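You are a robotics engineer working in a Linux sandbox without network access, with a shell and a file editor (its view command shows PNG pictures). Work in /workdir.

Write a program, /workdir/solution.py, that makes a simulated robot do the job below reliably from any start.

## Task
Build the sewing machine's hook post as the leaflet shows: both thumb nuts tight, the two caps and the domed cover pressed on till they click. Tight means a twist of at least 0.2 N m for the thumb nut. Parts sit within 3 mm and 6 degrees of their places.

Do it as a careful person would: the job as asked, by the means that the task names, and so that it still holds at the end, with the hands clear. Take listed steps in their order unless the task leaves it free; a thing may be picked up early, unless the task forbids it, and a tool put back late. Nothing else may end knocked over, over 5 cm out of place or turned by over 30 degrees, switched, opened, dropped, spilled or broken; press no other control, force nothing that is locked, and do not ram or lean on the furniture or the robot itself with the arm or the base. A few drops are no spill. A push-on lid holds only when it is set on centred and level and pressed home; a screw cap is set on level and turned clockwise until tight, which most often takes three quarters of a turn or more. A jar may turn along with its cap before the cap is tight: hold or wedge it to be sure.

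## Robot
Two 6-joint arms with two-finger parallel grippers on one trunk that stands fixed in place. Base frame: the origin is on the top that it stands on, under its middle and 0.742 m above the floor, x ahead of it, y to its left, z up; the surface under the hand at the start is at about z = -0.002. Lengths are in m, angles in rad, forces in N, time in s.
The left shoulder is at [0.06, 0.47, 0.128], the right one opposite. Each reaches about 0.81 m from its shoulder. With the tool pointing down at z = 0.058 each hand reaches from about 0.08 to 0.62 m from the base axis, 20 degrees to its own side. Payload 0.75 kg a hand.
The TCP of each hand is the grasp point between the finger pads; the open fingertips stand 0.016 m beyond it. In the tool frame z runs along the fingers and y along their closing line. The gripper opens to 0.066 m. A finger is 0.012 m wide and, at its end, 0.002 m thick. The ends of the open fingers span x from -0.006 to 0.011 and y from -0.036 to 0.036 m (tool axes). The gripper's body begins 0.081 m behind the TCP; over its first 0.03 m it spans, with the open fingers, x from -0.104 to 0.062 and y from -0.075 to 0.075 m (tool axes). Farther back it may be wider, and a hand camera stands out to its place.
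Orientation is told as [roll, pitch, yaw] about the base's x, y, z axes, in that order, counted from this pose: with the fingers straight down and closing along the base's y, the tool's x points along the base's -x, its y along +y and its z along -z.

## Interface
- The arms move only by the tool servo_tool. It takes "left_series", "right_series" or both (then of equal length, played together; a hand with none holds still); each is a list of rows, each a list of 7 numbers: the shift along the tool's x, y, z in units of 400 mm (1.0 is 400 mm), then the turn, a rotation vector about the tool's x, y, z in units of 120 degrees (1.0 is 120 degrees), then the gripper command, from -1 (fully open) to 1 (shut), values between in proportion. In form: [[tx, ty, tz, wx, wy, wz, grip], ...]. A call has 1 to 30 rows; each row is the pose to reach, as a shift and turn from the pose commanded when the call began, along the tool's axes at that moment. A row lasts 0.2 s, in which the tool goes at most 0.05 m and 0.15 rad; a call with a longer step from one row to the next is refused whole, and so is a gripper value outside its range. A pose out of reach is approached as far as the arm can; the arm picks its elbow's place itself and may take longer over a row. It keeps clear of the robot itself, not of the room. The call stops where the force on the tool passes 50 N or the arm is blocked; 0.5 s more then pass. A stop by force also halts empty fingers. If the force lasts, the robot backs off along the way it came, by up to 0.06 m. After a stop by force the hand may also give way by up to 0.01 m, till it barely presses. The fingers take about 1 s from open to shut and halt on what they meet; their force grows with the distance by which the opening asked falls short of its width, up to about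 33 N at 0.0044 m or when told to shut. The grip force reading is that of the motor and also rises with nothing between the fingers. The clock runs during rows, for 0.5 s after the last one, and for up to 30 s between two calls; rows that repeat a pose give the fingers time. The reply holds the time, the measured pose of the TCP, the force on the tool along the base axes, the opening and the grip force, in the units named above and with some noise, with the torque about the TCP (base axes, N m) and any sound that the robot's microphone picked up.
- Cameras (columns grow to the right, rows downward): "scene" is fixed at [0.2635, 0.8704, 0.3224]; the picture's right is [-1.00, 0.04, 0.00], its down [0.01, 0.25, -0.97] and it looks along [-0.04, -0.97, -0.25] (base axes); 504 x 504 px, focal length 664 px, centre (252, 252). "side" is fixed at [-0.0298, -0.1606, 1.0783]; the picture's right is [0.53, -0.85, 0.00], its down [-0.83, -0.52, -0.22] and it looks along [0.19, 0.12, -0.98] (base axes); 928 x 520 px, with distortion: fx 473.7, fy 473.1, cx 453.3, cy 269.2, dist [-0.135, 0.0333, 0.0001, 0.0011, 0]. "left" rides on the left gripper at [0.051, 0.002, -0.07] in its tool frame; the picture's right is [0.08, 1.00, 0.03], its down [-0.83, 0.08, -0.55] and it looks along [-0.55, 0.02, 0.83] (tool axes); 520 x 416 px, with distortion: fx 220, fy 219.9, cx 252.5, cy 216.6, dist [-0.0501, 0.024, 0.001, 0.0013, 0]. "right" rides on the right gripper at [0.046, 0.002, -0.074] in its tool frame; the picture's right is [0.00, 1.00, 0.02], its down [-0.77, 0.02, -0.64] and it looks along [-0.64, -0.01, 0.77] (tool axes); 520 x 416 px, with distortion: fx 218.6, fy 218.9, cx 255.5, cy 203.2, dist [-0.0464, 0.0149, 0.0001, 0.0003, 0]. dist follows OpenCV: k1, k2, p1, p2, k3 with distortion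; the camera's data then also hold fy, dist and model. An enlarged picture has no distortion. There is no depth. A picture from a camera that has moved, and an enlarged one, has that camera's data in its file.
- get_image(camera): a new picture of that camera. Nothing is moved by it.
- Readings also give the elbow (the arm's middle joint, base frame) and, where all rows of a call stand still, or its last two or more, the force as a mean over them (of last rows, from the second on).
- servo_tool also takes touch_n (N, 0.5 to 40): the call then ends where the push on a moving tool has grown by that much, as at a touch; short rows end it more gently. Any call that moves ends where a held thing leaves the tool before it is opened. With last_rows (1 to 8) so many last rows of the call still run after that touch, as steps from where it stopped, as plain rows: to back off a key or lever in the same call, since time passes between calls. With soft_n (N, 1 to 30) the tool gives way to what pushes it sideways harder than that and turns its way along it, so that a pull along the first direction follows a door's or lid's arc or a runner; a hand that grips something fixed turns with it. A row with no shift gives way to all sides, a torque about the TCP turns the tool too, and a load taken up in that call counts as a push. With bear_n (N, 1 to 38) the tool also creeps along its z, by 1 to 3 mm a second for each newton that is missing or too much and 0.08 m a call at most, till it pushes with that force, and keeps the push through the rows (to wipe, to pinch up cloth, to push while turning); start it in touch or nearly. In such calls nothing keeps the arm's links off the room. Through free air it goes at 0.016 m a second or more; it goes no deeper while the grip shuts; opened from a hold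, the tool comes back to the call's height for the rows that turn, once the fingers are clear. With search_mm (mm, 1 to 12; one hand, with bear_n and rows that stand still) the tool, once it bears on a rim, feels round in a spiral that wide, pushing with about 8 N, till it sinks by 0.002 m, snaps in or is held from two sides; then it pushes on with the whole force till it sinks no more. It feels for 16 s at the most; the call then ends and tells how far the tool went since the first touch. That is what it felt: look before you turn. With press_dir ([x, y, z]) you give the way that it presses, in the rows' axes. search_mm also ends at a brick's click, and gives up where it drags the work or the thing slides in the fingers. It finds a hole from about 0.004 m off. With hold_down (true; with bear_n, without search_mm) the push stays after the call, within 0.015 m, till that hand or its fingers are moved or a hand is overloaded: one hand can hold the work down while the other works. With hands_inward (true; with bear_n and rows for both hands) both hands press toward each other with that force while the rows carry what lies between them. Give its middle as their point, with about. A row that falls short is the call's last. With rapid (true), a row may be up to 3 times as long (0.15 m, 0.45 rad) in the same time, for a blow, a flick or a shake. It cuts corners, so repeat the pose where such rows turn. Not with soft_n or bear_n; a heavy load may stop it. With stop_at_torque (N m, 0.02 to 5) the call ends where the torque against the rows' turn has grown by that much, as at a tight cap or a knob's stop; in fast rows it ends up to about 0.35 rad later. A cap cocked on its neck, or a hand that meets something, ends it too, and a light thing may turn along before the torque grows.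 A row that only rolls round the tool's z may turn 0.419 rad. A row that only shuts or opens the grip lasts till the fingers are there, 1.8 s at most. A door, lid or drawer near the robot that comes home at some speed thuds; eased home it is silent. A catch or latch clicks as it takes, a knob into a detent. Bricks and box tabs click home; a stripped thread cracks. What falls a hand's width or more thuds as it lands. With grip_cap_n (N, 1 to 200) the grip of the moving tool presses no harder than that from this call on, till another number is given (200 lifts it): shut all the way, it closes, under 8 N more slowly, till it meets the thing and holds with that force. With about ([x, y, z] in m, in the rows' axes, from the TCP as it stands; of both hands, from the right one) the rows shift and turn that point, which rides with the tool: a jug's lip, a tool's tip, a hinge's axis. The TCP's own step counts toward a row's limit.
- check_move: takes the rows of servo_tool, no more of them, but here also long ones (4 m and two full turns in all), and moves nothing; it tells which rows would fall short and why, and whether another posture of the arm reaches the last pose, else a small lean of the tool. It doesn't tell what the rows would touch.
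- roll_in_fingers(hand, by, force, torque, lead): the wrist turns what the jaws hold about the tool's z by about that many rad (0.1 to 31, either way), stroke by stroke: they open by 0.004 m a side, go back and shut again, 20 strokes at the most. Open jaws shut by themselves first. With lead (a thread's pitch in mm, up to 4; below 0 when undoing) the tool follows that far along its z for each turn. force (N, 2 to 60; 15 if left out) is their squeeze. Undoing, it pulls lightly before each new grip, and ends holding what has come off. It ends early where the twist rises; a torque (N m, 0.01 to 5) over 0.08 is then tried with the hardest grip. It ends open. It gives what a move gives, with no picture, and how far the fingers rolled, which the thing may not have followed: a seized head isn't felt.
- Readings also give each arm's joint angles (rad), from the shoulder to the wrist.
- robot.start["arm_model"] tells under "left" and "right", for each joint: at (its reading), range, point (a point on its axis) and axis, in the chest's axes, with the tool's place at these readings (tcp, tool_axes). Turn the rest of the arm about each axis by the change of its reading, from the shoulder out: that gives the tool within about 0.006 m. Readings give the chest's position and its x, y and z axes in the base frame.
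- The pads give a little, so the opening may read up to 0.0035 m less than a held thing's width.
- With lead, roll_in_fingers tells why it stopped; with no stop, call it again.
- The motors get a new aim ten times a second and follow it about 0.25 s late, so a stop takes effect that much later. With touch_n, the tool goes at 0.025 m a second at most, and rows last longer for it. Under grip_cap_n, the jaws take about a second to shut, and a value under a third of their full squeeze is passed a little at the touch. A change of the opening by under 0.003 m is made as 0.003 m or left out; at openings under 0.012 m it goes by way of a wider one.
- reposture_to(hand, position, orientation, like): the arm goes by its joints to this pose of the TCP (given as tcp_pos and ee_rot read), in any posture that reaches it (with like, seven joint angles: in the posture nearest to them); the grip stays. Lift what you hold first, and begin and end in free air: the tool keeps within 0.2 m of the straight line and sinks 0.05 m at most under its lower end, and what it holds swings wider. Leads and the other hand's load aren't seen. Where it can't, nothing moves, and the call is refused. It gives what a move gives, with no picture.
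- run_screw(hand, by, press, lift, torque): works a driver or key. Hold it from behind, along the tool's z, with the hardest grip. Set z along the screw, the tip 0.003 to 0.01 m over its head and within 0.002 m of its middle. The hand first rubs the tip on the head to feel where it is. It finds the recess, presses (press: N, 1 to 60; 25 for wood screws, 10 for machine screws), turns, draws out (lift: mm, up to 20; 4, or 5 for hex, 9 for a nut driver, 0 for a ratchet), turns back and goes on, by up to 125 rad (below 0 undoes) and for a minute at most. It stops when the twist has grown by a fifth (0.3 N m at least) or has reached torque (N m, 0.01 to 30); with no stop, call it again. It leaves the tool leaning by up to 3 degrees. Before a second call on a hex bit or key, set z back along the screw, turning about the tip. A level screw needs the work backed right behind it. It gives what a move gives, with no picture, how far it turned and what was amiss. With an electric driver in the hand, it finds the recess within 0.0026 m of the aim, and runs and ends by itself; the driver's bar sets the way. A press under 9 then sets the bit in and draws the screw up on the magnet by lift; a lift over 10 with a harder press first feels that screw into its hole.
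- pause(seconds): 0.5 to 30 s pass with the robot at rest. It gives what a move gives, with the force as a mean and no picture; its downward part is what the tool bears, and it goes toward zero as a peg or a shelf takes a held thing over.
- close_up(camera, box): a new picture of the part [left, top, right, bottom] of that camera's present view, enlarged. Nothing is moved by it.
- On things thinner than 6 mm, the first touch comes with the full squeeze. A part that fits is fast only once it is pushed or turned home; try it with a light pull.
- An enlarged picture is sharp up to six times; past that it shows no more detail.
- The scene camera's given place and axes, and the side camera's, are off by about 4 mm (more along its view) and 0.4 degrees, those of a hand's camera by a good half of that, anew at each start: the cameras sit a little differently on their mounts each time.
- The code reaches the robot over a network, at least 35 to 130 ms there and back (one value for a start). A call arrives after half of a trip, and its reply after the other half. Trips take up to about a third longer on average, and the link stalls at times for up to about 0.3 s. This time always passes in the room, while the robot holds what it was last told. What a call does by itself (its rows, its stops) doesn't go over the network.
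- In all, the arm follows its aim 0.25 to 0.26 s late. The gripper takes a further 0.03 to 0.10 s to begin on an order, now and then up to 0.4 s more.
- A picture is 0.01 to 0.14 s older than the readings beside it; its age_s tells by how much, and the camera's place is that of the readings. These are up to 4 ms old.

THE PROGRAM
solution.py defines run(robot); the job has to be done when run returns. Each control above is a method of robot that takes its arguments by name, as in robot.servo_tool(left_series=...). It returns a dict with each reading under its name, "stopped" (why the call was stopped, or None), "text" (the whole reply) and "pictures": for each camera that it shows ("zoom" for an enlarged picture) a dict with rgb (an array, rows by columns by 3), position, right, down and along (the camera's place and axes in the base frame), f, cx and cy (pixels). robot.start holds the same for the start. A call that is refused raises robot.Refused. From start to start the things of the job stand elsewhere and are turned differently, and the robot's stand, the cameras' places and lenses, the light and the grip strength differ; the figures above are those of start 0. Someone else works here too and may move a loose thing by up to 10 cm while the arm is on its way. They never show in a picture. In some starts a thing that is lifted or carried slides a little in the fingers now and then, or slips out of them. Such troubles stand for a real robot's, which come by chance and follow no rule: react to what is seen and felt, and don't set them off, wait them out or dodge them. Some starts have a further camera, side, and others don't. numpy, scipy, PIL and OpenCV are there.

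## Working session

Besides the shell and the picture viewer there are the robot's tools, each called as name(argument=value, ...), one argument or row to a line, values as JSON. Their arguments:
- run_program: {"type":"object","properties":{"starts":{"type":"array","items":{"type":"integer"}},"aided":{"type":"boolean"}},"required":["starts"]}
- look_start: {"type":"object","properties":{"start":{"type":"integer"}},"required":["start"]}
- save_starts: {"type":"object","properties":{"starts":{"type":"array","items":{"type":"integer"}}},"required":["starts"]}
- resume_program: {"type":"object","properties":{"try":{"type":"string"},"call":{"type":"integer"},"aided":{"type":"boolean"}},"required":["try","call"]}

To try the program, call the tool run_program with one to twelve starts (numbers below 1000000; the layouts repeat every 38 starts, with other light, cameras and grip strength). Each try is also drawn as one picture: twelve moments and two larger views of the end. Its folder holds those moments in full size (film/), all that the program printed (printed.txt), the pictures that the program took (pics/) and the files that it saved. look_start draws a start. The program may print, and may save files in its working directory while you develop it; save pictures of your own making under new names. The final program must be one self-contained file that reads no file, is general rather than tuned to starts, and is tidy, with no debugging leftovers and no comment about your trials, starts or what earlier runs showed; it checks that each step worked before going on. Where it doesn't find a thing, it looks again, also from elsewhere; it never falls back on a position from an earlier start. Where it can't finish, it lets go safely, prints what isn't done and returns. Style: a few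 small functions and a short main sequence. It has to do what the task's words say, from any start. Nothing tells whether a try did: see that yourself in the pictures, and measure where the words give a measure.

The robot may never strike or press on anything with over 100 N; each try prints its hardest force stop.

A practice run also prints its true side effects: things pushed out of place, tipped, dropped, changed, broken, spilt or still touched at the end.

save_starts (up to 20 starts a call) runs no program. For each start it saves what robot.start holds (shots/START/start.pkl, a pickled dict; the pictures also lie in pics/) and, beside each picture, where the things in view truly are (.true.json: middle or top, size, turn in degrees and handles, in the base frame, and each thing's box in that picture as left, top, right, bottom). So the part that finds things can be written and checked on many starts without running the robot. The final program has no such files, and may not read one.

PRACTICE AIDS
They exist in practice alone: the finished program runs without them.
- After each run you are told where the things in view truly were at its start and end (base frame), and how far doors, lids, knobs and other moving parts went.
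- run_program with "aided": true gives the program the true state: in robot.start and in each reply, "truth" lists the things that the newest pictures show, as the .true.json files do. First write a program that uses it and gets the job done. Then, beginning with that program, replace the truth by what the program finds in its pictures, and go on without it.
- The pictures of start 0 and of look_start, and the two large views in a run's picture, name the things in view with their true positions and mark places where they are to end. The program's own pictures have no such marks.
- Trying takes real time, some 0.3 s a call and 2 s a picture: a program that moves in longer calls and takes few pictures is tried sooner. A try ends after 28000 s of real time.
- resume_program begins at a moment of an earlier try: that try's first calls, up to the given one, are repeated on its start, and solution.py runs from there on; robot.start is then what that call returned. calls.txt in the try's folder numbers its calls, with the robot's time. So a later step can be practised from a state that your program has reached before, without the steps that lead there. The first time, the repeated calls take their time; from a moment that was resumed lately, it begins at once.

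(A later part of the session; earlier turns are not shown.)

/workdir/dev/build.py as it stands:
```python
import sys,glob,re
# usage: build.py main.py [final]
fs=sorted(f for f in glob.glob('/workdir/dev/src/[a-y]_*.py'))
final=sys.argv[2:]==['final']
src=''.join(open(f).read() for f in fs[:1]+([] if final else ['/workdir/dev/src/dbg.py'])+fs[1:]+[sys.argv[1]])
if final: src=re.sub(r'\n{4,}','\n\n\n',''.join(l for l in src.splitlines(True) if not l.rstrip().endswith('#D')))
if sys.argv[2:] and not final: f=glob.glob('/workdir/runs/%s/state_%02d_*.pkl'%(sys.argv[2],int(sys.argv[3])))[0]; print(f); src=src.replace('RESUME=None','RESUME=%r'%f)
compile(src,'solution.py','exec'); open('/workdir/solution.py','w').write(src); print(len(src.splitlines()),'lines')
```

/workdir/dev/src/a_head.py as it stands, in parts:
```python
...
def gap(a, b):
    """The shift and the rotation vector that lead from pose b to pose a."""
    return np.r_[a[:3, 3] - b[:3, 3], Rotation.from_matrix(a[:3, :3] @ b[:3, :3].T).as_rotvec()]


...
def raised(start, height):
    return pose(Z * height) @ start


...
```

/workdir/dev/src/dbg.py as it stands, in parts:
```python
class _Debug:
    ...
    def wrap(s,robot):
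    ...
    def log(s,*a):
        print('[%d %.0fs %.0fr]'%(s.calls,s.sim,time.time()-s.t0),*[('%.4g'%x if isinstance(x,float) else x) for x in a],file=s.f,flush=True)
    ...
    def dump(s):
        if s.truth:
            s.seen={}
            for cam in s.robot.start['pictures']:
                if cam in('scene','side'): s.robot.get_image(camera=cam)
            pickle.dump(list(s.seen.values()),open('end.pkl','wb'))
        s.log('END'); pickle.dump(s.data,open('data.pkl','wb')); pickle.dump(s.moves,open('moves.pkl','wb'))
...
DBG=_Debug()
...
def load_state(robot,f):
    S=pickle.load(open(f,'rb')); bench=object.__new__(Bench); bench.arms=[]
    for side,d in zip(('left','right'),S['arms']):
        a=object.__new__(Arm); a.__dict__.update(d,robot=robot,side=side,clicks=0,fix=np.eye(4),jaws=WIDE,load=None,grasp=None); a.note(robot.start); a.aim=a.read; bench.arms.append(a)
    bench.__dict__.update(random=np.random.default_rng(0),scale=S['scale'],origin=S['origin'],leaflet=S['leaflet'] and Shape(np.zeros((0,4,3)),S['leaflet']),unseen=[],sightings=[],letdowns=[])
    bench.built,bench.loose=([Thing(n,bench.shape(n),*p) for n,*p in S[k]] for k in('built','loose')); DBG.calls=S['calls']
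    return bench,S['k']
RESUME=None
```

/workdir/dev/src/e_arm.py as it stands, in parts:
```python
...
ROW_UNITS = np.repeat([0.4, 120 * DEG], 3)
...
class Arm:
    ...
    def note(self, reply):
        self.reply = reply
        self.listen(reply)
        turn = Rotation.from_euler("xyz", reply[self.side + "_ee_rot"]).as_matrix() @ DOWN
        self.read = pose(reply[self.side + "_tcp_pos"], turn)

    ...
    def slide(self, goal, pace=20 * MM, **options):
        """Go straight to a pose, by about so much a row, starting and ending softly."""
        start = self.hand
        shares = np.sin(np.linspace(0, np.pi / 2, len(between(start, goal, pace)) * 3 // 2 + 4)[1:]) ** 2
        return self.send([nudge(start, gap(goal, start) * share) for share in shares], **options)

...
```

View /workdir/tmp/m.jpg

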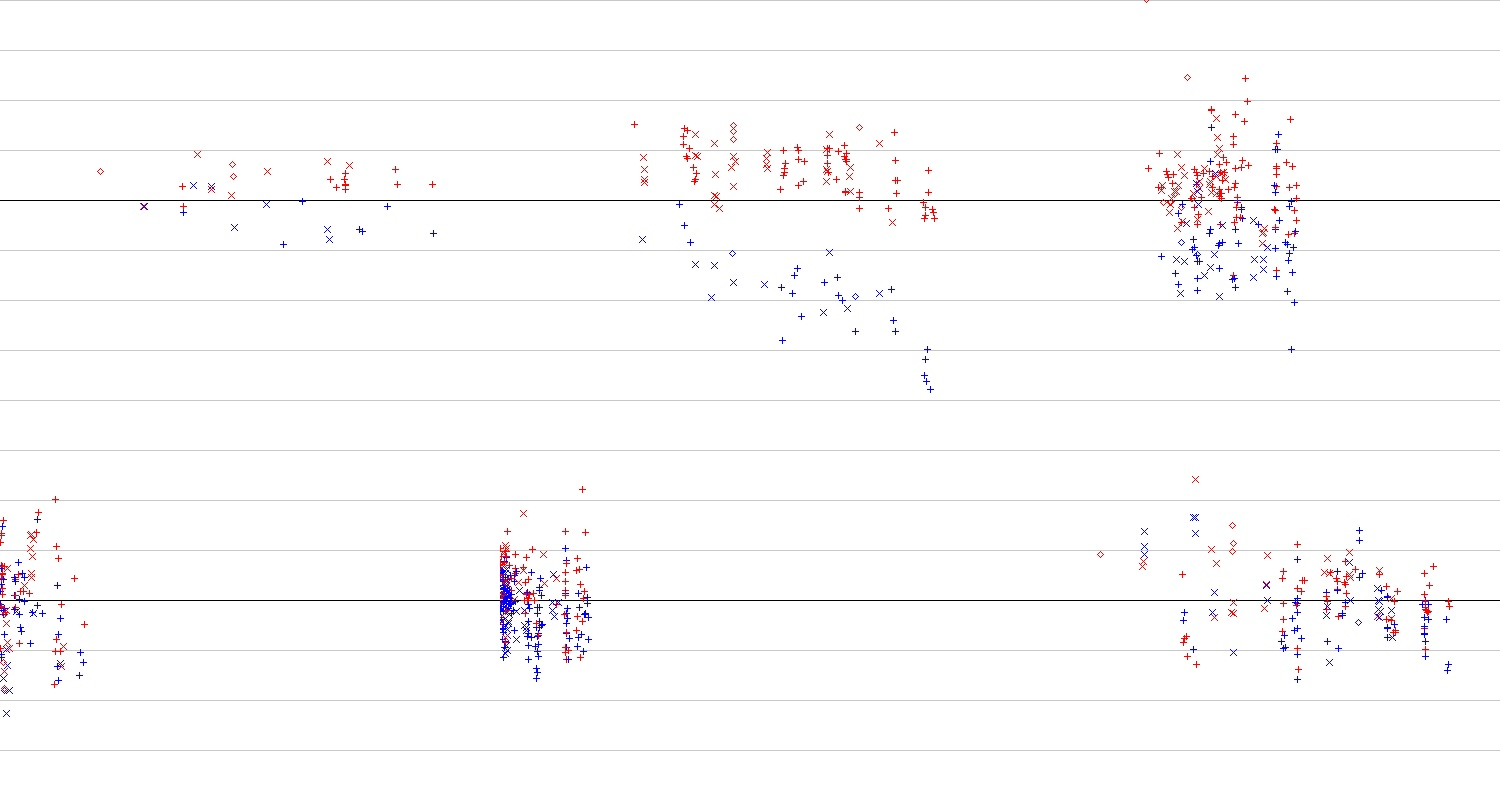

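```bash
cd /workdir && cat > dev/m_x.py <<'EOF'
def run(robot):
    robot=DBG.wrap(robot)
    try:
        bench,first=load_state(robot,RESUME); arm=bench.arms[0]
        arm.slide(raised(arm.hand,.03)); arm.slide(raised(arm.hand,-.02))
        def raw(rows,**k):
            o=robot.servo_tool(left_series=[[*map(float,np.array(r)/ROW_UNITS),-1.] for r in rows],**k); old=arm.read; arm.note(o); return gap(arm.read,old)*1e3
        z=np.zeros(6); e=np.r_[1e-4,0,0,0,0,0]
        for tag,f in dict(zero=lambda i:raw([z]),zero5=lambda i:raw([z]*5),tiny=lambda i:raw([e*(-1)**i]),tiny5=lambda i:raw([e*(-1)**i]*5),
                          back=lambda i:raw([e,z]),touch=lambda i:raw([e*(-1)**i],touch_n=40),soft=lambda i:raw([e*(-1)**i],soft_n=30),
                          rot=lambda i:raw([np.r_[0,0,0,1e-4,0,0]*(-1)**i]),micro=lambda i:raw([e*1e-2*(-1)**i]),rapid=lambda i:raw([e*(-1)**i],rapid=True)).items():
            D=np.array([f(i) for i in range(12)]); DBG.log(tag,'step',np.sqrt((D**2).mean(0)),'pos',D.cumsum(0).std(0))
    except Exception: DBG.log(traceback.format_exc())
    DBG.dump()
EOF
python3 dev/build.py dev/m_x.py 022_start11 1
```

```text
/workdir/runs/022_start11/state_01_160.pkl
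1487 lines
```

resume_program(
  try="022_start11",
  call=160,
)

```text
start 11: the program ran to its end; ended at 362 s after 122 calls; force stops 0; side effects: none; picture: runs/023_start11/film.png
truly, at the start (base frame, m): flanged bush middle [0.085, 0.33, 0.012], turned 135.0 degrees; short feed shaft middle [0.344, -0.154, 0.072], turned -123.0 degrees; flanged bush middle [0.06, 0.134, 0.012], turned 178.0 degrees; long hook shaft middle [0.346, -0.233, 0.081], turned 150.0 degrees; post column middle [0.282, 0.281, 0.056], turned 110.0 degrees; head plate middle [0.198, 0.171, 0.014], turned 109.0 degrees; ball bearing middle [0.165, -0.323, 0.002], turned -147.0 degrees; rotary hook middle [0.027, 0.183, 0.012], turned -156.0 degrees; green bobbin middle [0.184, -0.238, 0.004], turned -180.0 degrees; feed wheel middle [0.313, 0.022, 0.017], turned 87.0 degrees; thumb nut middle [0.126, -0.058, 0.011], turned -28.0 degrees; thumb nut middle [0.045, 0.258, 0.011], turned -146.0 degrees; bobbin cap middle [0.202, -0.362, 0.003], turned 54.0 degrees; needle plate cap middle [0.314, 0.117, 0.006], turned 97.0 degrees; domed cover middle [0.108, -0.146, 0.019], turned -153.0 degrees; slotted block middle [0.315, 0.022, 0.006], turned -94.0 degrees
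truly, at the end (base frame, m): flanged bush middle [0.085, 0.33, 0.012], turned 135.0 degrees; short feed shaft middle [0.344, -0.154, 0.072], turned -123.0 degrees; flanged bush middle [0.217, -0.021, 0.022], turned -57.0 degrees; long hook shaft middle [0.346, -0.233, 0.081], turned 150.0 degrees; post column middle [0.282, 0.281, 0.056], turned 110.0 degrees; head plate middle [0.198, 0.171, 0.014], turned 109.0 degrees; ball bearing middle [0.165, -0.323, 0.002], turned -147.0 degrees; rotary hook middle [0.027, 0.183, 0.012], turned -156.0 degrees; green bobbin middle [0.184, -0.238, 0.004], turned -180.0 degrees; feed wheel middle [0.313, 0.022, 0.017], turned 87.0 degrees; thumb nut middle [0.126, -0.058, 0.011], turned -28.0 degrees; thumb nut middle [0.045, 0.258, 0.011], turned -146.0 degrees; bobbin cap middle [0.202, -0.362, 0.003], turned 54.0 degrees; needle plate cap middle [0.314, 0.117, 0.006], turned 97.0 degrees; domed cover middle [0.108, -0.146, 0.019], turned -153.0 degrees; slotted block middle [0.315, 0.022, 0.006], turned -94.0 degrees
```

```bash
cd /workdir && cat runs/023_start11/log.txt
```

```text
[174 257s 128r] zero step [0.   0.03 0.   0.26 0.13 0.  ] pos [0. 0. 0. 0. 0. 0.]
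[186 276s 136r] zero5 step [0.   0.03 0.   0.   0.   0.  ] pos [0.   0.05 0.   0.   0.   0.  ]
[198 285s 140r] tiny step [0.06 0.03 0.26 0.37 0.53 0.  ] pos [0.1  0.03 0.45 0.57 0.48 0.01]
[210 304s 148r] tiny5 step [0.   0.03 0.   0.   0.   0.  ] pos [0. 0. 0. 0. 0. 0.]
[222 315s 154r] back step [0.04 0.1  0.19 0.   0.   0.  ] pos [0.06 0.13 0.34 0.   0.   0.  ]
[234 325s 158r] touch step [0. 0. 0. 0. 0. 0.] pos [0. 0. 0. 0. 0. 0.]
[246 334s 163r] soft step [0. 0. 0. 0. 0. 0.] pos [0. 0. 0. 0. 0. 0.]
[258 343s 167r] rot step [0. 0. 0. 0. 0. 0.] pos [0. 0. 0. 0. 0. 0.]
[270 352s 171r] micro step [0. 0. 0. 0. 0. 0.] pos [0. 0. 0. 0. 0. 0.]
[282 362s 176r] rapid step [0. 0. 0. 0. 0. 0.] pos [0. 0. 0. 0. 0. 0.]
[282 362s 176r] END
```

```bash
cd /workdir; wc -l dev/src/* dev/m_main.py; cat dev/src/a_head.py dev/src/b_shape.py dev/src/c_parts.py
```

```text
   78 dev/src/a_head.py
  126 dev/src/b_shape.py
   63 dev/src/c_parts.py
  173 dev/src/d_vision.py
   69 dev/src/dbg.py
  223 dev/src/e_arm.py
  229 dev/src/f_bench.py
  167 dev/src/h_survey.py
  145 dev/src/j_plan.py
  200 dev/src/k_work.py
  105 dev/m_main.py
 1578 total
"""Builds the sewing machine's hook post with two arms and their hand cameras."""
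import itertools
from dataclasses import dataclass, replace
import pickle, time, traceback  #D

import cv2
import numpy as np
from numpy.linalg import inv, norm
from scipy.optimize import least_squares
from scipy.spatial import ConvexHull
from scipy.spatial.transform import Rotation

MM, DEG = 1e-3, np.pi / 180
X, Y, Z = np.eye(3)
DOWN = np.diag([-1.0, 1, -1])


class Trouble(Exception):
    """A step did not work out."""


class Lost(Trouble):
    """A part is not where it was thought to be."""


# ---------------------------------------------------------------- poses

def pose(place=(0, 0, 0), turn=(0, 0, 0)):
    """A 4 x 4 pose from a place and a rotation vector or matrix."""
    turn, result = np.asarray(turn, float), np.eye(4)
    result[:3, :3] = turn if turn.ndim == 2 else cv2.Rodrigues(turn)[0]
    result[:3, 3] = place
    return result


def carry(by, points):
    """Points moved by one pose, or by each of a stack of poses."""
    points = np.asarray(points, float)
    shift = by[..., :3, 3] if points.ndim == 1 else by[..., None, :3, 3]
    return points @ np.swapaxes(by[..., :3, :3], -1, -2) + shift


def gap(a, b):
    """The shift and the rotation vector that lead from pose b to pose a."""
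    return np.r_[a[:3, 3] - b[:3, 3], Rotation.from_matrix(a[:3, :3] @ b[:3, :3].T).as_rotvec()]


def nudge(start, step):
    """A pose shifted and turned about its own origin; the reverse of gap."""
    return pose(start[:3, 3] + step[:3], pose(turn=step[3:])[:3, :3] @ start[:3, :3])


def raised(start, height):
    return pose(Z * height) @ start


def between(a, b, pace):
    """Poses that lead straight from a to b, a row apart."""
    step = gap(b, a)
    count = int(max(norm(step[:3]) / pace, norm(step[3:]) / 0.14)) + 1
    return [nudge(a, step * (k + 1) / count) for k in range(count)]


def unit(v):
    return v / np.maximum(norm(v, axis=-1, keepdims=True), 1e-12)


def swing(a, b):
    """The shortest rotation vector that takes direction a to direction b."""
    axis = np.cross(a, b)
    return unit(axis) * np.arctan2(norm(axis), a @ b)


def spread(shift_mm, turn_deg):
    """Six standard deviations of a pose."""
    return np.r_[np.broadcast_to(shift_mm, 3) * MM, np.broadcast_to(turn_deg, 3) * DEG]


# ---------------------------------------------------------------- shapes

class Shape:
    """Short pieces of edge (middle, run, the two faces' normals) and signed convex solids."""

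    def __init__(self, edges, solids):
        self.edges, self.solids = edges, solids

    def __add__(self, other):
        return Shape(np.concatenate([self.edges, other.edges]), self.solids + other.solids)

    def moved(self, by=np.eye(4), scale=1.0):
        edges = self.edges * np.array([scale, scale, 1, 1])[:, None] @ by[:3, :3].T
        edges[:, 0] += by[:3, 3]
        back = inv(by)
        return Shape(edges, [(sign, planes * [1, 1, 1, scale] @ back, carry(by, corners * scale))
                             for sign, planes, corners in self.solids])

    def at(self, *places):
        copies = [self.moved(pose(np.array(p) * MM)) for p in places]
        return sum(copies[1:], copies[0])

    def blank(self):
        """The same bulk with no edges to look for."""
        return Shape(self.edges[:0], self.solids)

    @property
    def corners(self):
        return np.concatenate([corners for _, _, corners in self.solids])

    def balls(self):
        """Small balls spread over the edges."""
        points = self.edges[:, 0]
        first = np.unique(np.floor(points / (10 * MM)), axis=0, return_index=True)[1]
        return np.c_[points[first], np.full(len(first), MM)]

    def distance(self, points, far):
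        """At least how far each point is from the shape, up to far."""
        result, corners = np.full(len(points), far), self.corners
        near = np.flatnonzero(((points > corners.min(0) - far) & (points < corners.max(0) + far)).all(1))
        for sign, planes, corners in self.solids:
            if sign > 0 and len(near):
                middle = corners.mean(0)
                to_ball = norm(points[near] - middle, axis=1) - norm(corners - middle, axis=1).max()
                to_faces = (planes[:, :3] @ points[near].T + planes[:, 3:]).max(0)
                result[near] = np.minimum(result[near], np.maximum(to_ball, to_faces))
        return result

    def facing(self, eye):
        """Which edges show from the eye as an outline or a crease, if nothing hides them."""
        middle, _, one, two = self.edges.transpose(1, 0, 2)
        sight = eye[..., None, :] - middle
        a, b = (sight * one).sum(-1) > 0, (sight * two).sum(-1) > 0
        return (a != b) | (a & ((one * two).sum(-1) < 0.8))

    def thickness(self, points, eye):
        """How much material lies between each point and the eye."""
        total, length = np.zeros(len(points)), norm(eye - points, axis=1)
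        rays = (points - eye) / length[:, None]
        for sign, planes, corners in self.solids:
            middle = corners.mean(0)
            reach = ((middle - eye) ** 2).sum() - ((corners - middle) ** 2).sum(1).max()
            near = np.flatnonzero((rays @ (middle - eye)) ** 2 > reach)
            rate = rays[near] @ planes[:, :3].T + 1e-12
            meet = -(planes[:, :3] @ eye + planes[:, 3]) / rate
            enter = np.where(rate < 0, meet, 0).max(1, initial=0)
            leave = np.minimum(np.where(rate > 0, meet, 9).min(1), length[near])
            total[near] += sign * np.maximum(leave - enter, 0)
        return total


def loft(rings):
    """A skin over rings of corners (mm) that run up the outside and down the inside."""
    rings = np.array(rings, float) * MM
    ahead = np.roll(rings, -1, 1)
    faces = unit(np.cross(ahead[:-1] - rings[1:], ahead[1:] - rings[:-1]))
    heights, lid = rings[:, 0, 2], np.broadcast_to(Z, rings[:1].shape)
    skin = np.concatenate([lid if heights[0] == heights.max() else -lid, faces,
                           -lid if heights[-1] == heights[0] else lid])
    lines = np.concatenate([np.stack([rings, ahead, skin[:-1], skin[1:]], 2),
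                            np.stack([rings[:-1], rings[1:], faces, np.roll(faces, 1, 1)], 2)])
    edges = []
    for a, b, one, two in lines.reshape(-1, 4, 3):
        count = int(norm(b - a) / (2.7 * MM)) + 1 if one @ two < 0.99999 else 0
        edges += [[a + (b - a) * (k + 0.5) / count, (b - a) / count, one, two] for k in range(count)]
    solids = [hull(np.concatenate([low, high]), np.sign(high[0, 2] - low[0, 2]))
              for low, high in zip(rings, rings[1:]) if abs(high[0, 2] - low[0, 2]) > 0.2 * MM]
    return Shape(np.array(edges), solids)


def hull(corners, sign=1):
    return sign, np.unique(ConvexHull(corners).equations.round(7), axis=0), corners


def bulk_of(*clouds):
    """A shape without edges that wraps each cloud of corners."""
    return Shape(np.zeros((0, 4, 3)), [hull(corners) for corners in clouds])


def lathe(*profile, sides=48):
    """A turned shape from (radius, height) pairs."""
    angles = np.arange(sides) * 2 * np.pi / sides
    return loft([[(-r * np.sin(a), r * np.cos(a), z) for a in angles] for r, z in profile])


def block(*levels, cut=0.0):
    """A box-like shape from (half length, half width, height) levels, its corners cut."""
    def ring(x, y, z):
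        half = [(x, cut - y), (x, y - cut), (x - cut, y), (cut - x, y)] if cut else [(x, -y), (x, y)]
        return [(s * u, s * v, z) for s in (1, -1) for u, v in half]
    return loft([ring(*level) for level in levels])


def mark(flat):
    """A painted outline on an upward face."""
    flat.edges[:, 2:] = 0.8 * Z
    return flat


def seam(radius, height):
    """A line around a turned part."""
    ring = lathe((radius, height))
    ring.edges[:, 2:] = 0.8 * unit(ring.edges[:, :1] * [1, 1, 0])
    return ring


# ---------------------------------------------------------------- the parts (mm, at nominal size)

def shaft(length):
    return lathe((3, 0), (4.9, 2), (4.9, 24), (13.3, 24), (13.3, 34), (4.9, 34), (4.9, length - 2), (3, length), sides=32)


HUB = mark(lathe((2.9, 3), sides=16))
PLATE = (block((135, 45, 0), (135, 45, 7)).blank() + block((108, 38, 7), (108, 38, 29), cut=8)
         + (lathe((9, 29), (8.2, 28.3)).blank() + lathe((8.2, 28.3), (8.2, 10))).at((19, 0, 0), (-19, 0, 0))
         + lathe((3, 29), (3, 47.5), (2, 49.1), sides=24).at((82, 0, 0), (-82, 0, 0))
         + lathe((5.32, 7), (5.32, 11.1), sides=6).at(*itertools.product((122, -122), (28, -28), [0]))
         + mark(block((16.52, 3.74, 29))).at((28.44, -31.71, 0)))

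SHAPES = {
    "plate": PLATE,
    "bush": lathe((7.1, 0), (7.95, 0.8), (7.95, 18), (11.5, 18), (11.5, 26.5), (11, 27), (6.2, 27), (5.15, 26), (5.15, 0)),
    "long shaft": shaft(154.5),
    "short shaft": shaft(136),
    "column": block((39, 21, 0), (39, 21, 115), (35.2, 17.2, 114.4), (35.2, 17.2, 0))
    + (block((29, 21, 0), (29, 21, 7.4)).at((68, 0, 0), (-68, 0, 0))
       + lathe((3.45, 7.4), (3.45, 0), sides=24).at((82, 0, 0), (-82, 0, 0))),
    "nut": lathe((9, 0), (9, 13), (13.3, 13), (13.3, 25), (3.3, 25), (3.3, 0)) + mark(lathe((3.3, 25))).at(*[(0, 0, 0)] * 2),
    "head plate": block((34.8, 16.8, 0), (34.8, 16.8, 6)).blank() + block((40, 21, 6), (40, 21, 16), cut=2)
    + block((13, 18, 16), (13, 18, 30), (4.5, 14.6, 30), (3.5, 13.6, 29), (3.5, 13.6, 19)).at((-22, 0, 0))
    + lathe((16.3, 16), (16.3, 20), (12.2, 20), (11.4, 19.2), (11.4, 16), (5.6, 16), (5.6, 0)).at((19, 0, 0)),
    "bearing": lathe((11, 0), (11, 6.5), (10.5, 7), (6.05, 7), (5.25, 6.1), (5.25, 0))
    + mark(lathe((9.3, 7))) + mark(lathe((7.1, 7))),
    "hook": lathe((16, 0), (16, 15.6), (15.6, 16), (13.85, 16), (13.05, 15.2), (13.05, 11))
    + lathe((2.7, 11), (2.7, 26), (1.7, 27), sides=24) + seam(16, 11),
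    "bobbin": lathe((12.5, 0), (12.5, 1.1), (11.9, 1.1), (11.9, 9.9), (12.5, 9.9), (12.4, 11), (3.4, 11), (3.4, 0)),
    "bobbin cap": lathe((13.5, 0), (13.5, 8)) + lathe((13.4, 8), (4, 9), sides=16).blank(),
    "wheel": lathe((12.7, -3), (12.7, 3)) + HUB + HUB.moved(pose(turn=X * np.pi)),
    "needle cap": block((13, 18, 0), (13, 18, 14.4), (3.95, 14, 14.4), (3.95, 14, 0))
    + mark(lathe((1.25, 14.4), sides=12)).at((8.5, 0, 0), (-8.5, 0, 0)),
    "dome": lathe((20.8, 0), (20.8, 40.1), (19, 45.5), (15.3, 49), (9.1, 51.5), (0.1, 52.5),
                  (0.1, 40), (17.1, 40), (17.1, 1.2), (18.35, 0)) + seam(20.8, 40.1),
    "shaft block": block((75, 30, 0), (75, 30, 30)),
    "wheel block": block((30, 25, 0), (30, 25, 14), (3.8, 14, 14), (3.8, 14, 6)),
}

LEAFLET = loft([[(200, 0, 0), (200, 183, 0), (-200, 183, 0), (-200, 0, 0)],
                [(200, 178, 252), (200, 183, 252), (-200, 183, 252), (-200, 178, 252)]])
TRUNK = (block((163, 111, -15), (163, 111, 1)).at((0, 470, 0), (0, -470, 0))
         + block((100, 100, 0), (100, 100, 21), cut=55).at((60, 470, 0), (60, -470, 0))
         + lathe((72, 0), (72, 85), (55, 150), sides=12).at((60, 470, 0), (60, -470, 0))
         + block((70, 55, 0), (70, 55, 72)).at((-70, 470, 0), (-70, -470, 0))
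         + lathe((57, -15), (57, 60), (45, 105), sides=16)
         + lathe((25, 80), (25, 800), sides=8).moved(pose([0.025, 0, 0], -20 * DEG * Y))).blank()
HEADROOM = block((900, 900, -10), (900, 900, 170)).blank()
FINGERTIP = loft([[(15.4, 2.7, -20), (15.4, 16.4, -20), (-14.7, 19.5, -20), (-14.7, 3.3, -20)],
                  [(8, 0, 16), (8, 1.3, 16), (-2, 1.3, 16), (-2, 0, 16)]])
FINGERTIP.edges = FINGERTIP.edges[FINGERTIP.edges[:, 0, 2] > -15 * MM]
FINGER = loft([[(28, 5, -55), (28, 28, -55), (-29, 28, -55), (-29, 5, -55)],
               [(28, 4, -40), (28, 27, -40), (-24, 27, -40), (-24, 4, -40)],
               [(18.5, 3, -30), (18.5, 24, -30), (-20, 24, -30), (-20, 3, -30)],
               [(8.7, -0.5, 16.5), (8.7, 2, 16.5), (-2.7, 2, 16.5), (-2.7, -0.5, 16.5)]]).blank()


def both_fingers(finger, opening):
    one = finger.moved(pose(Y * opening / 2))
    return one + one.moved(np.diag([1.0, -1, 1, 1]))
```

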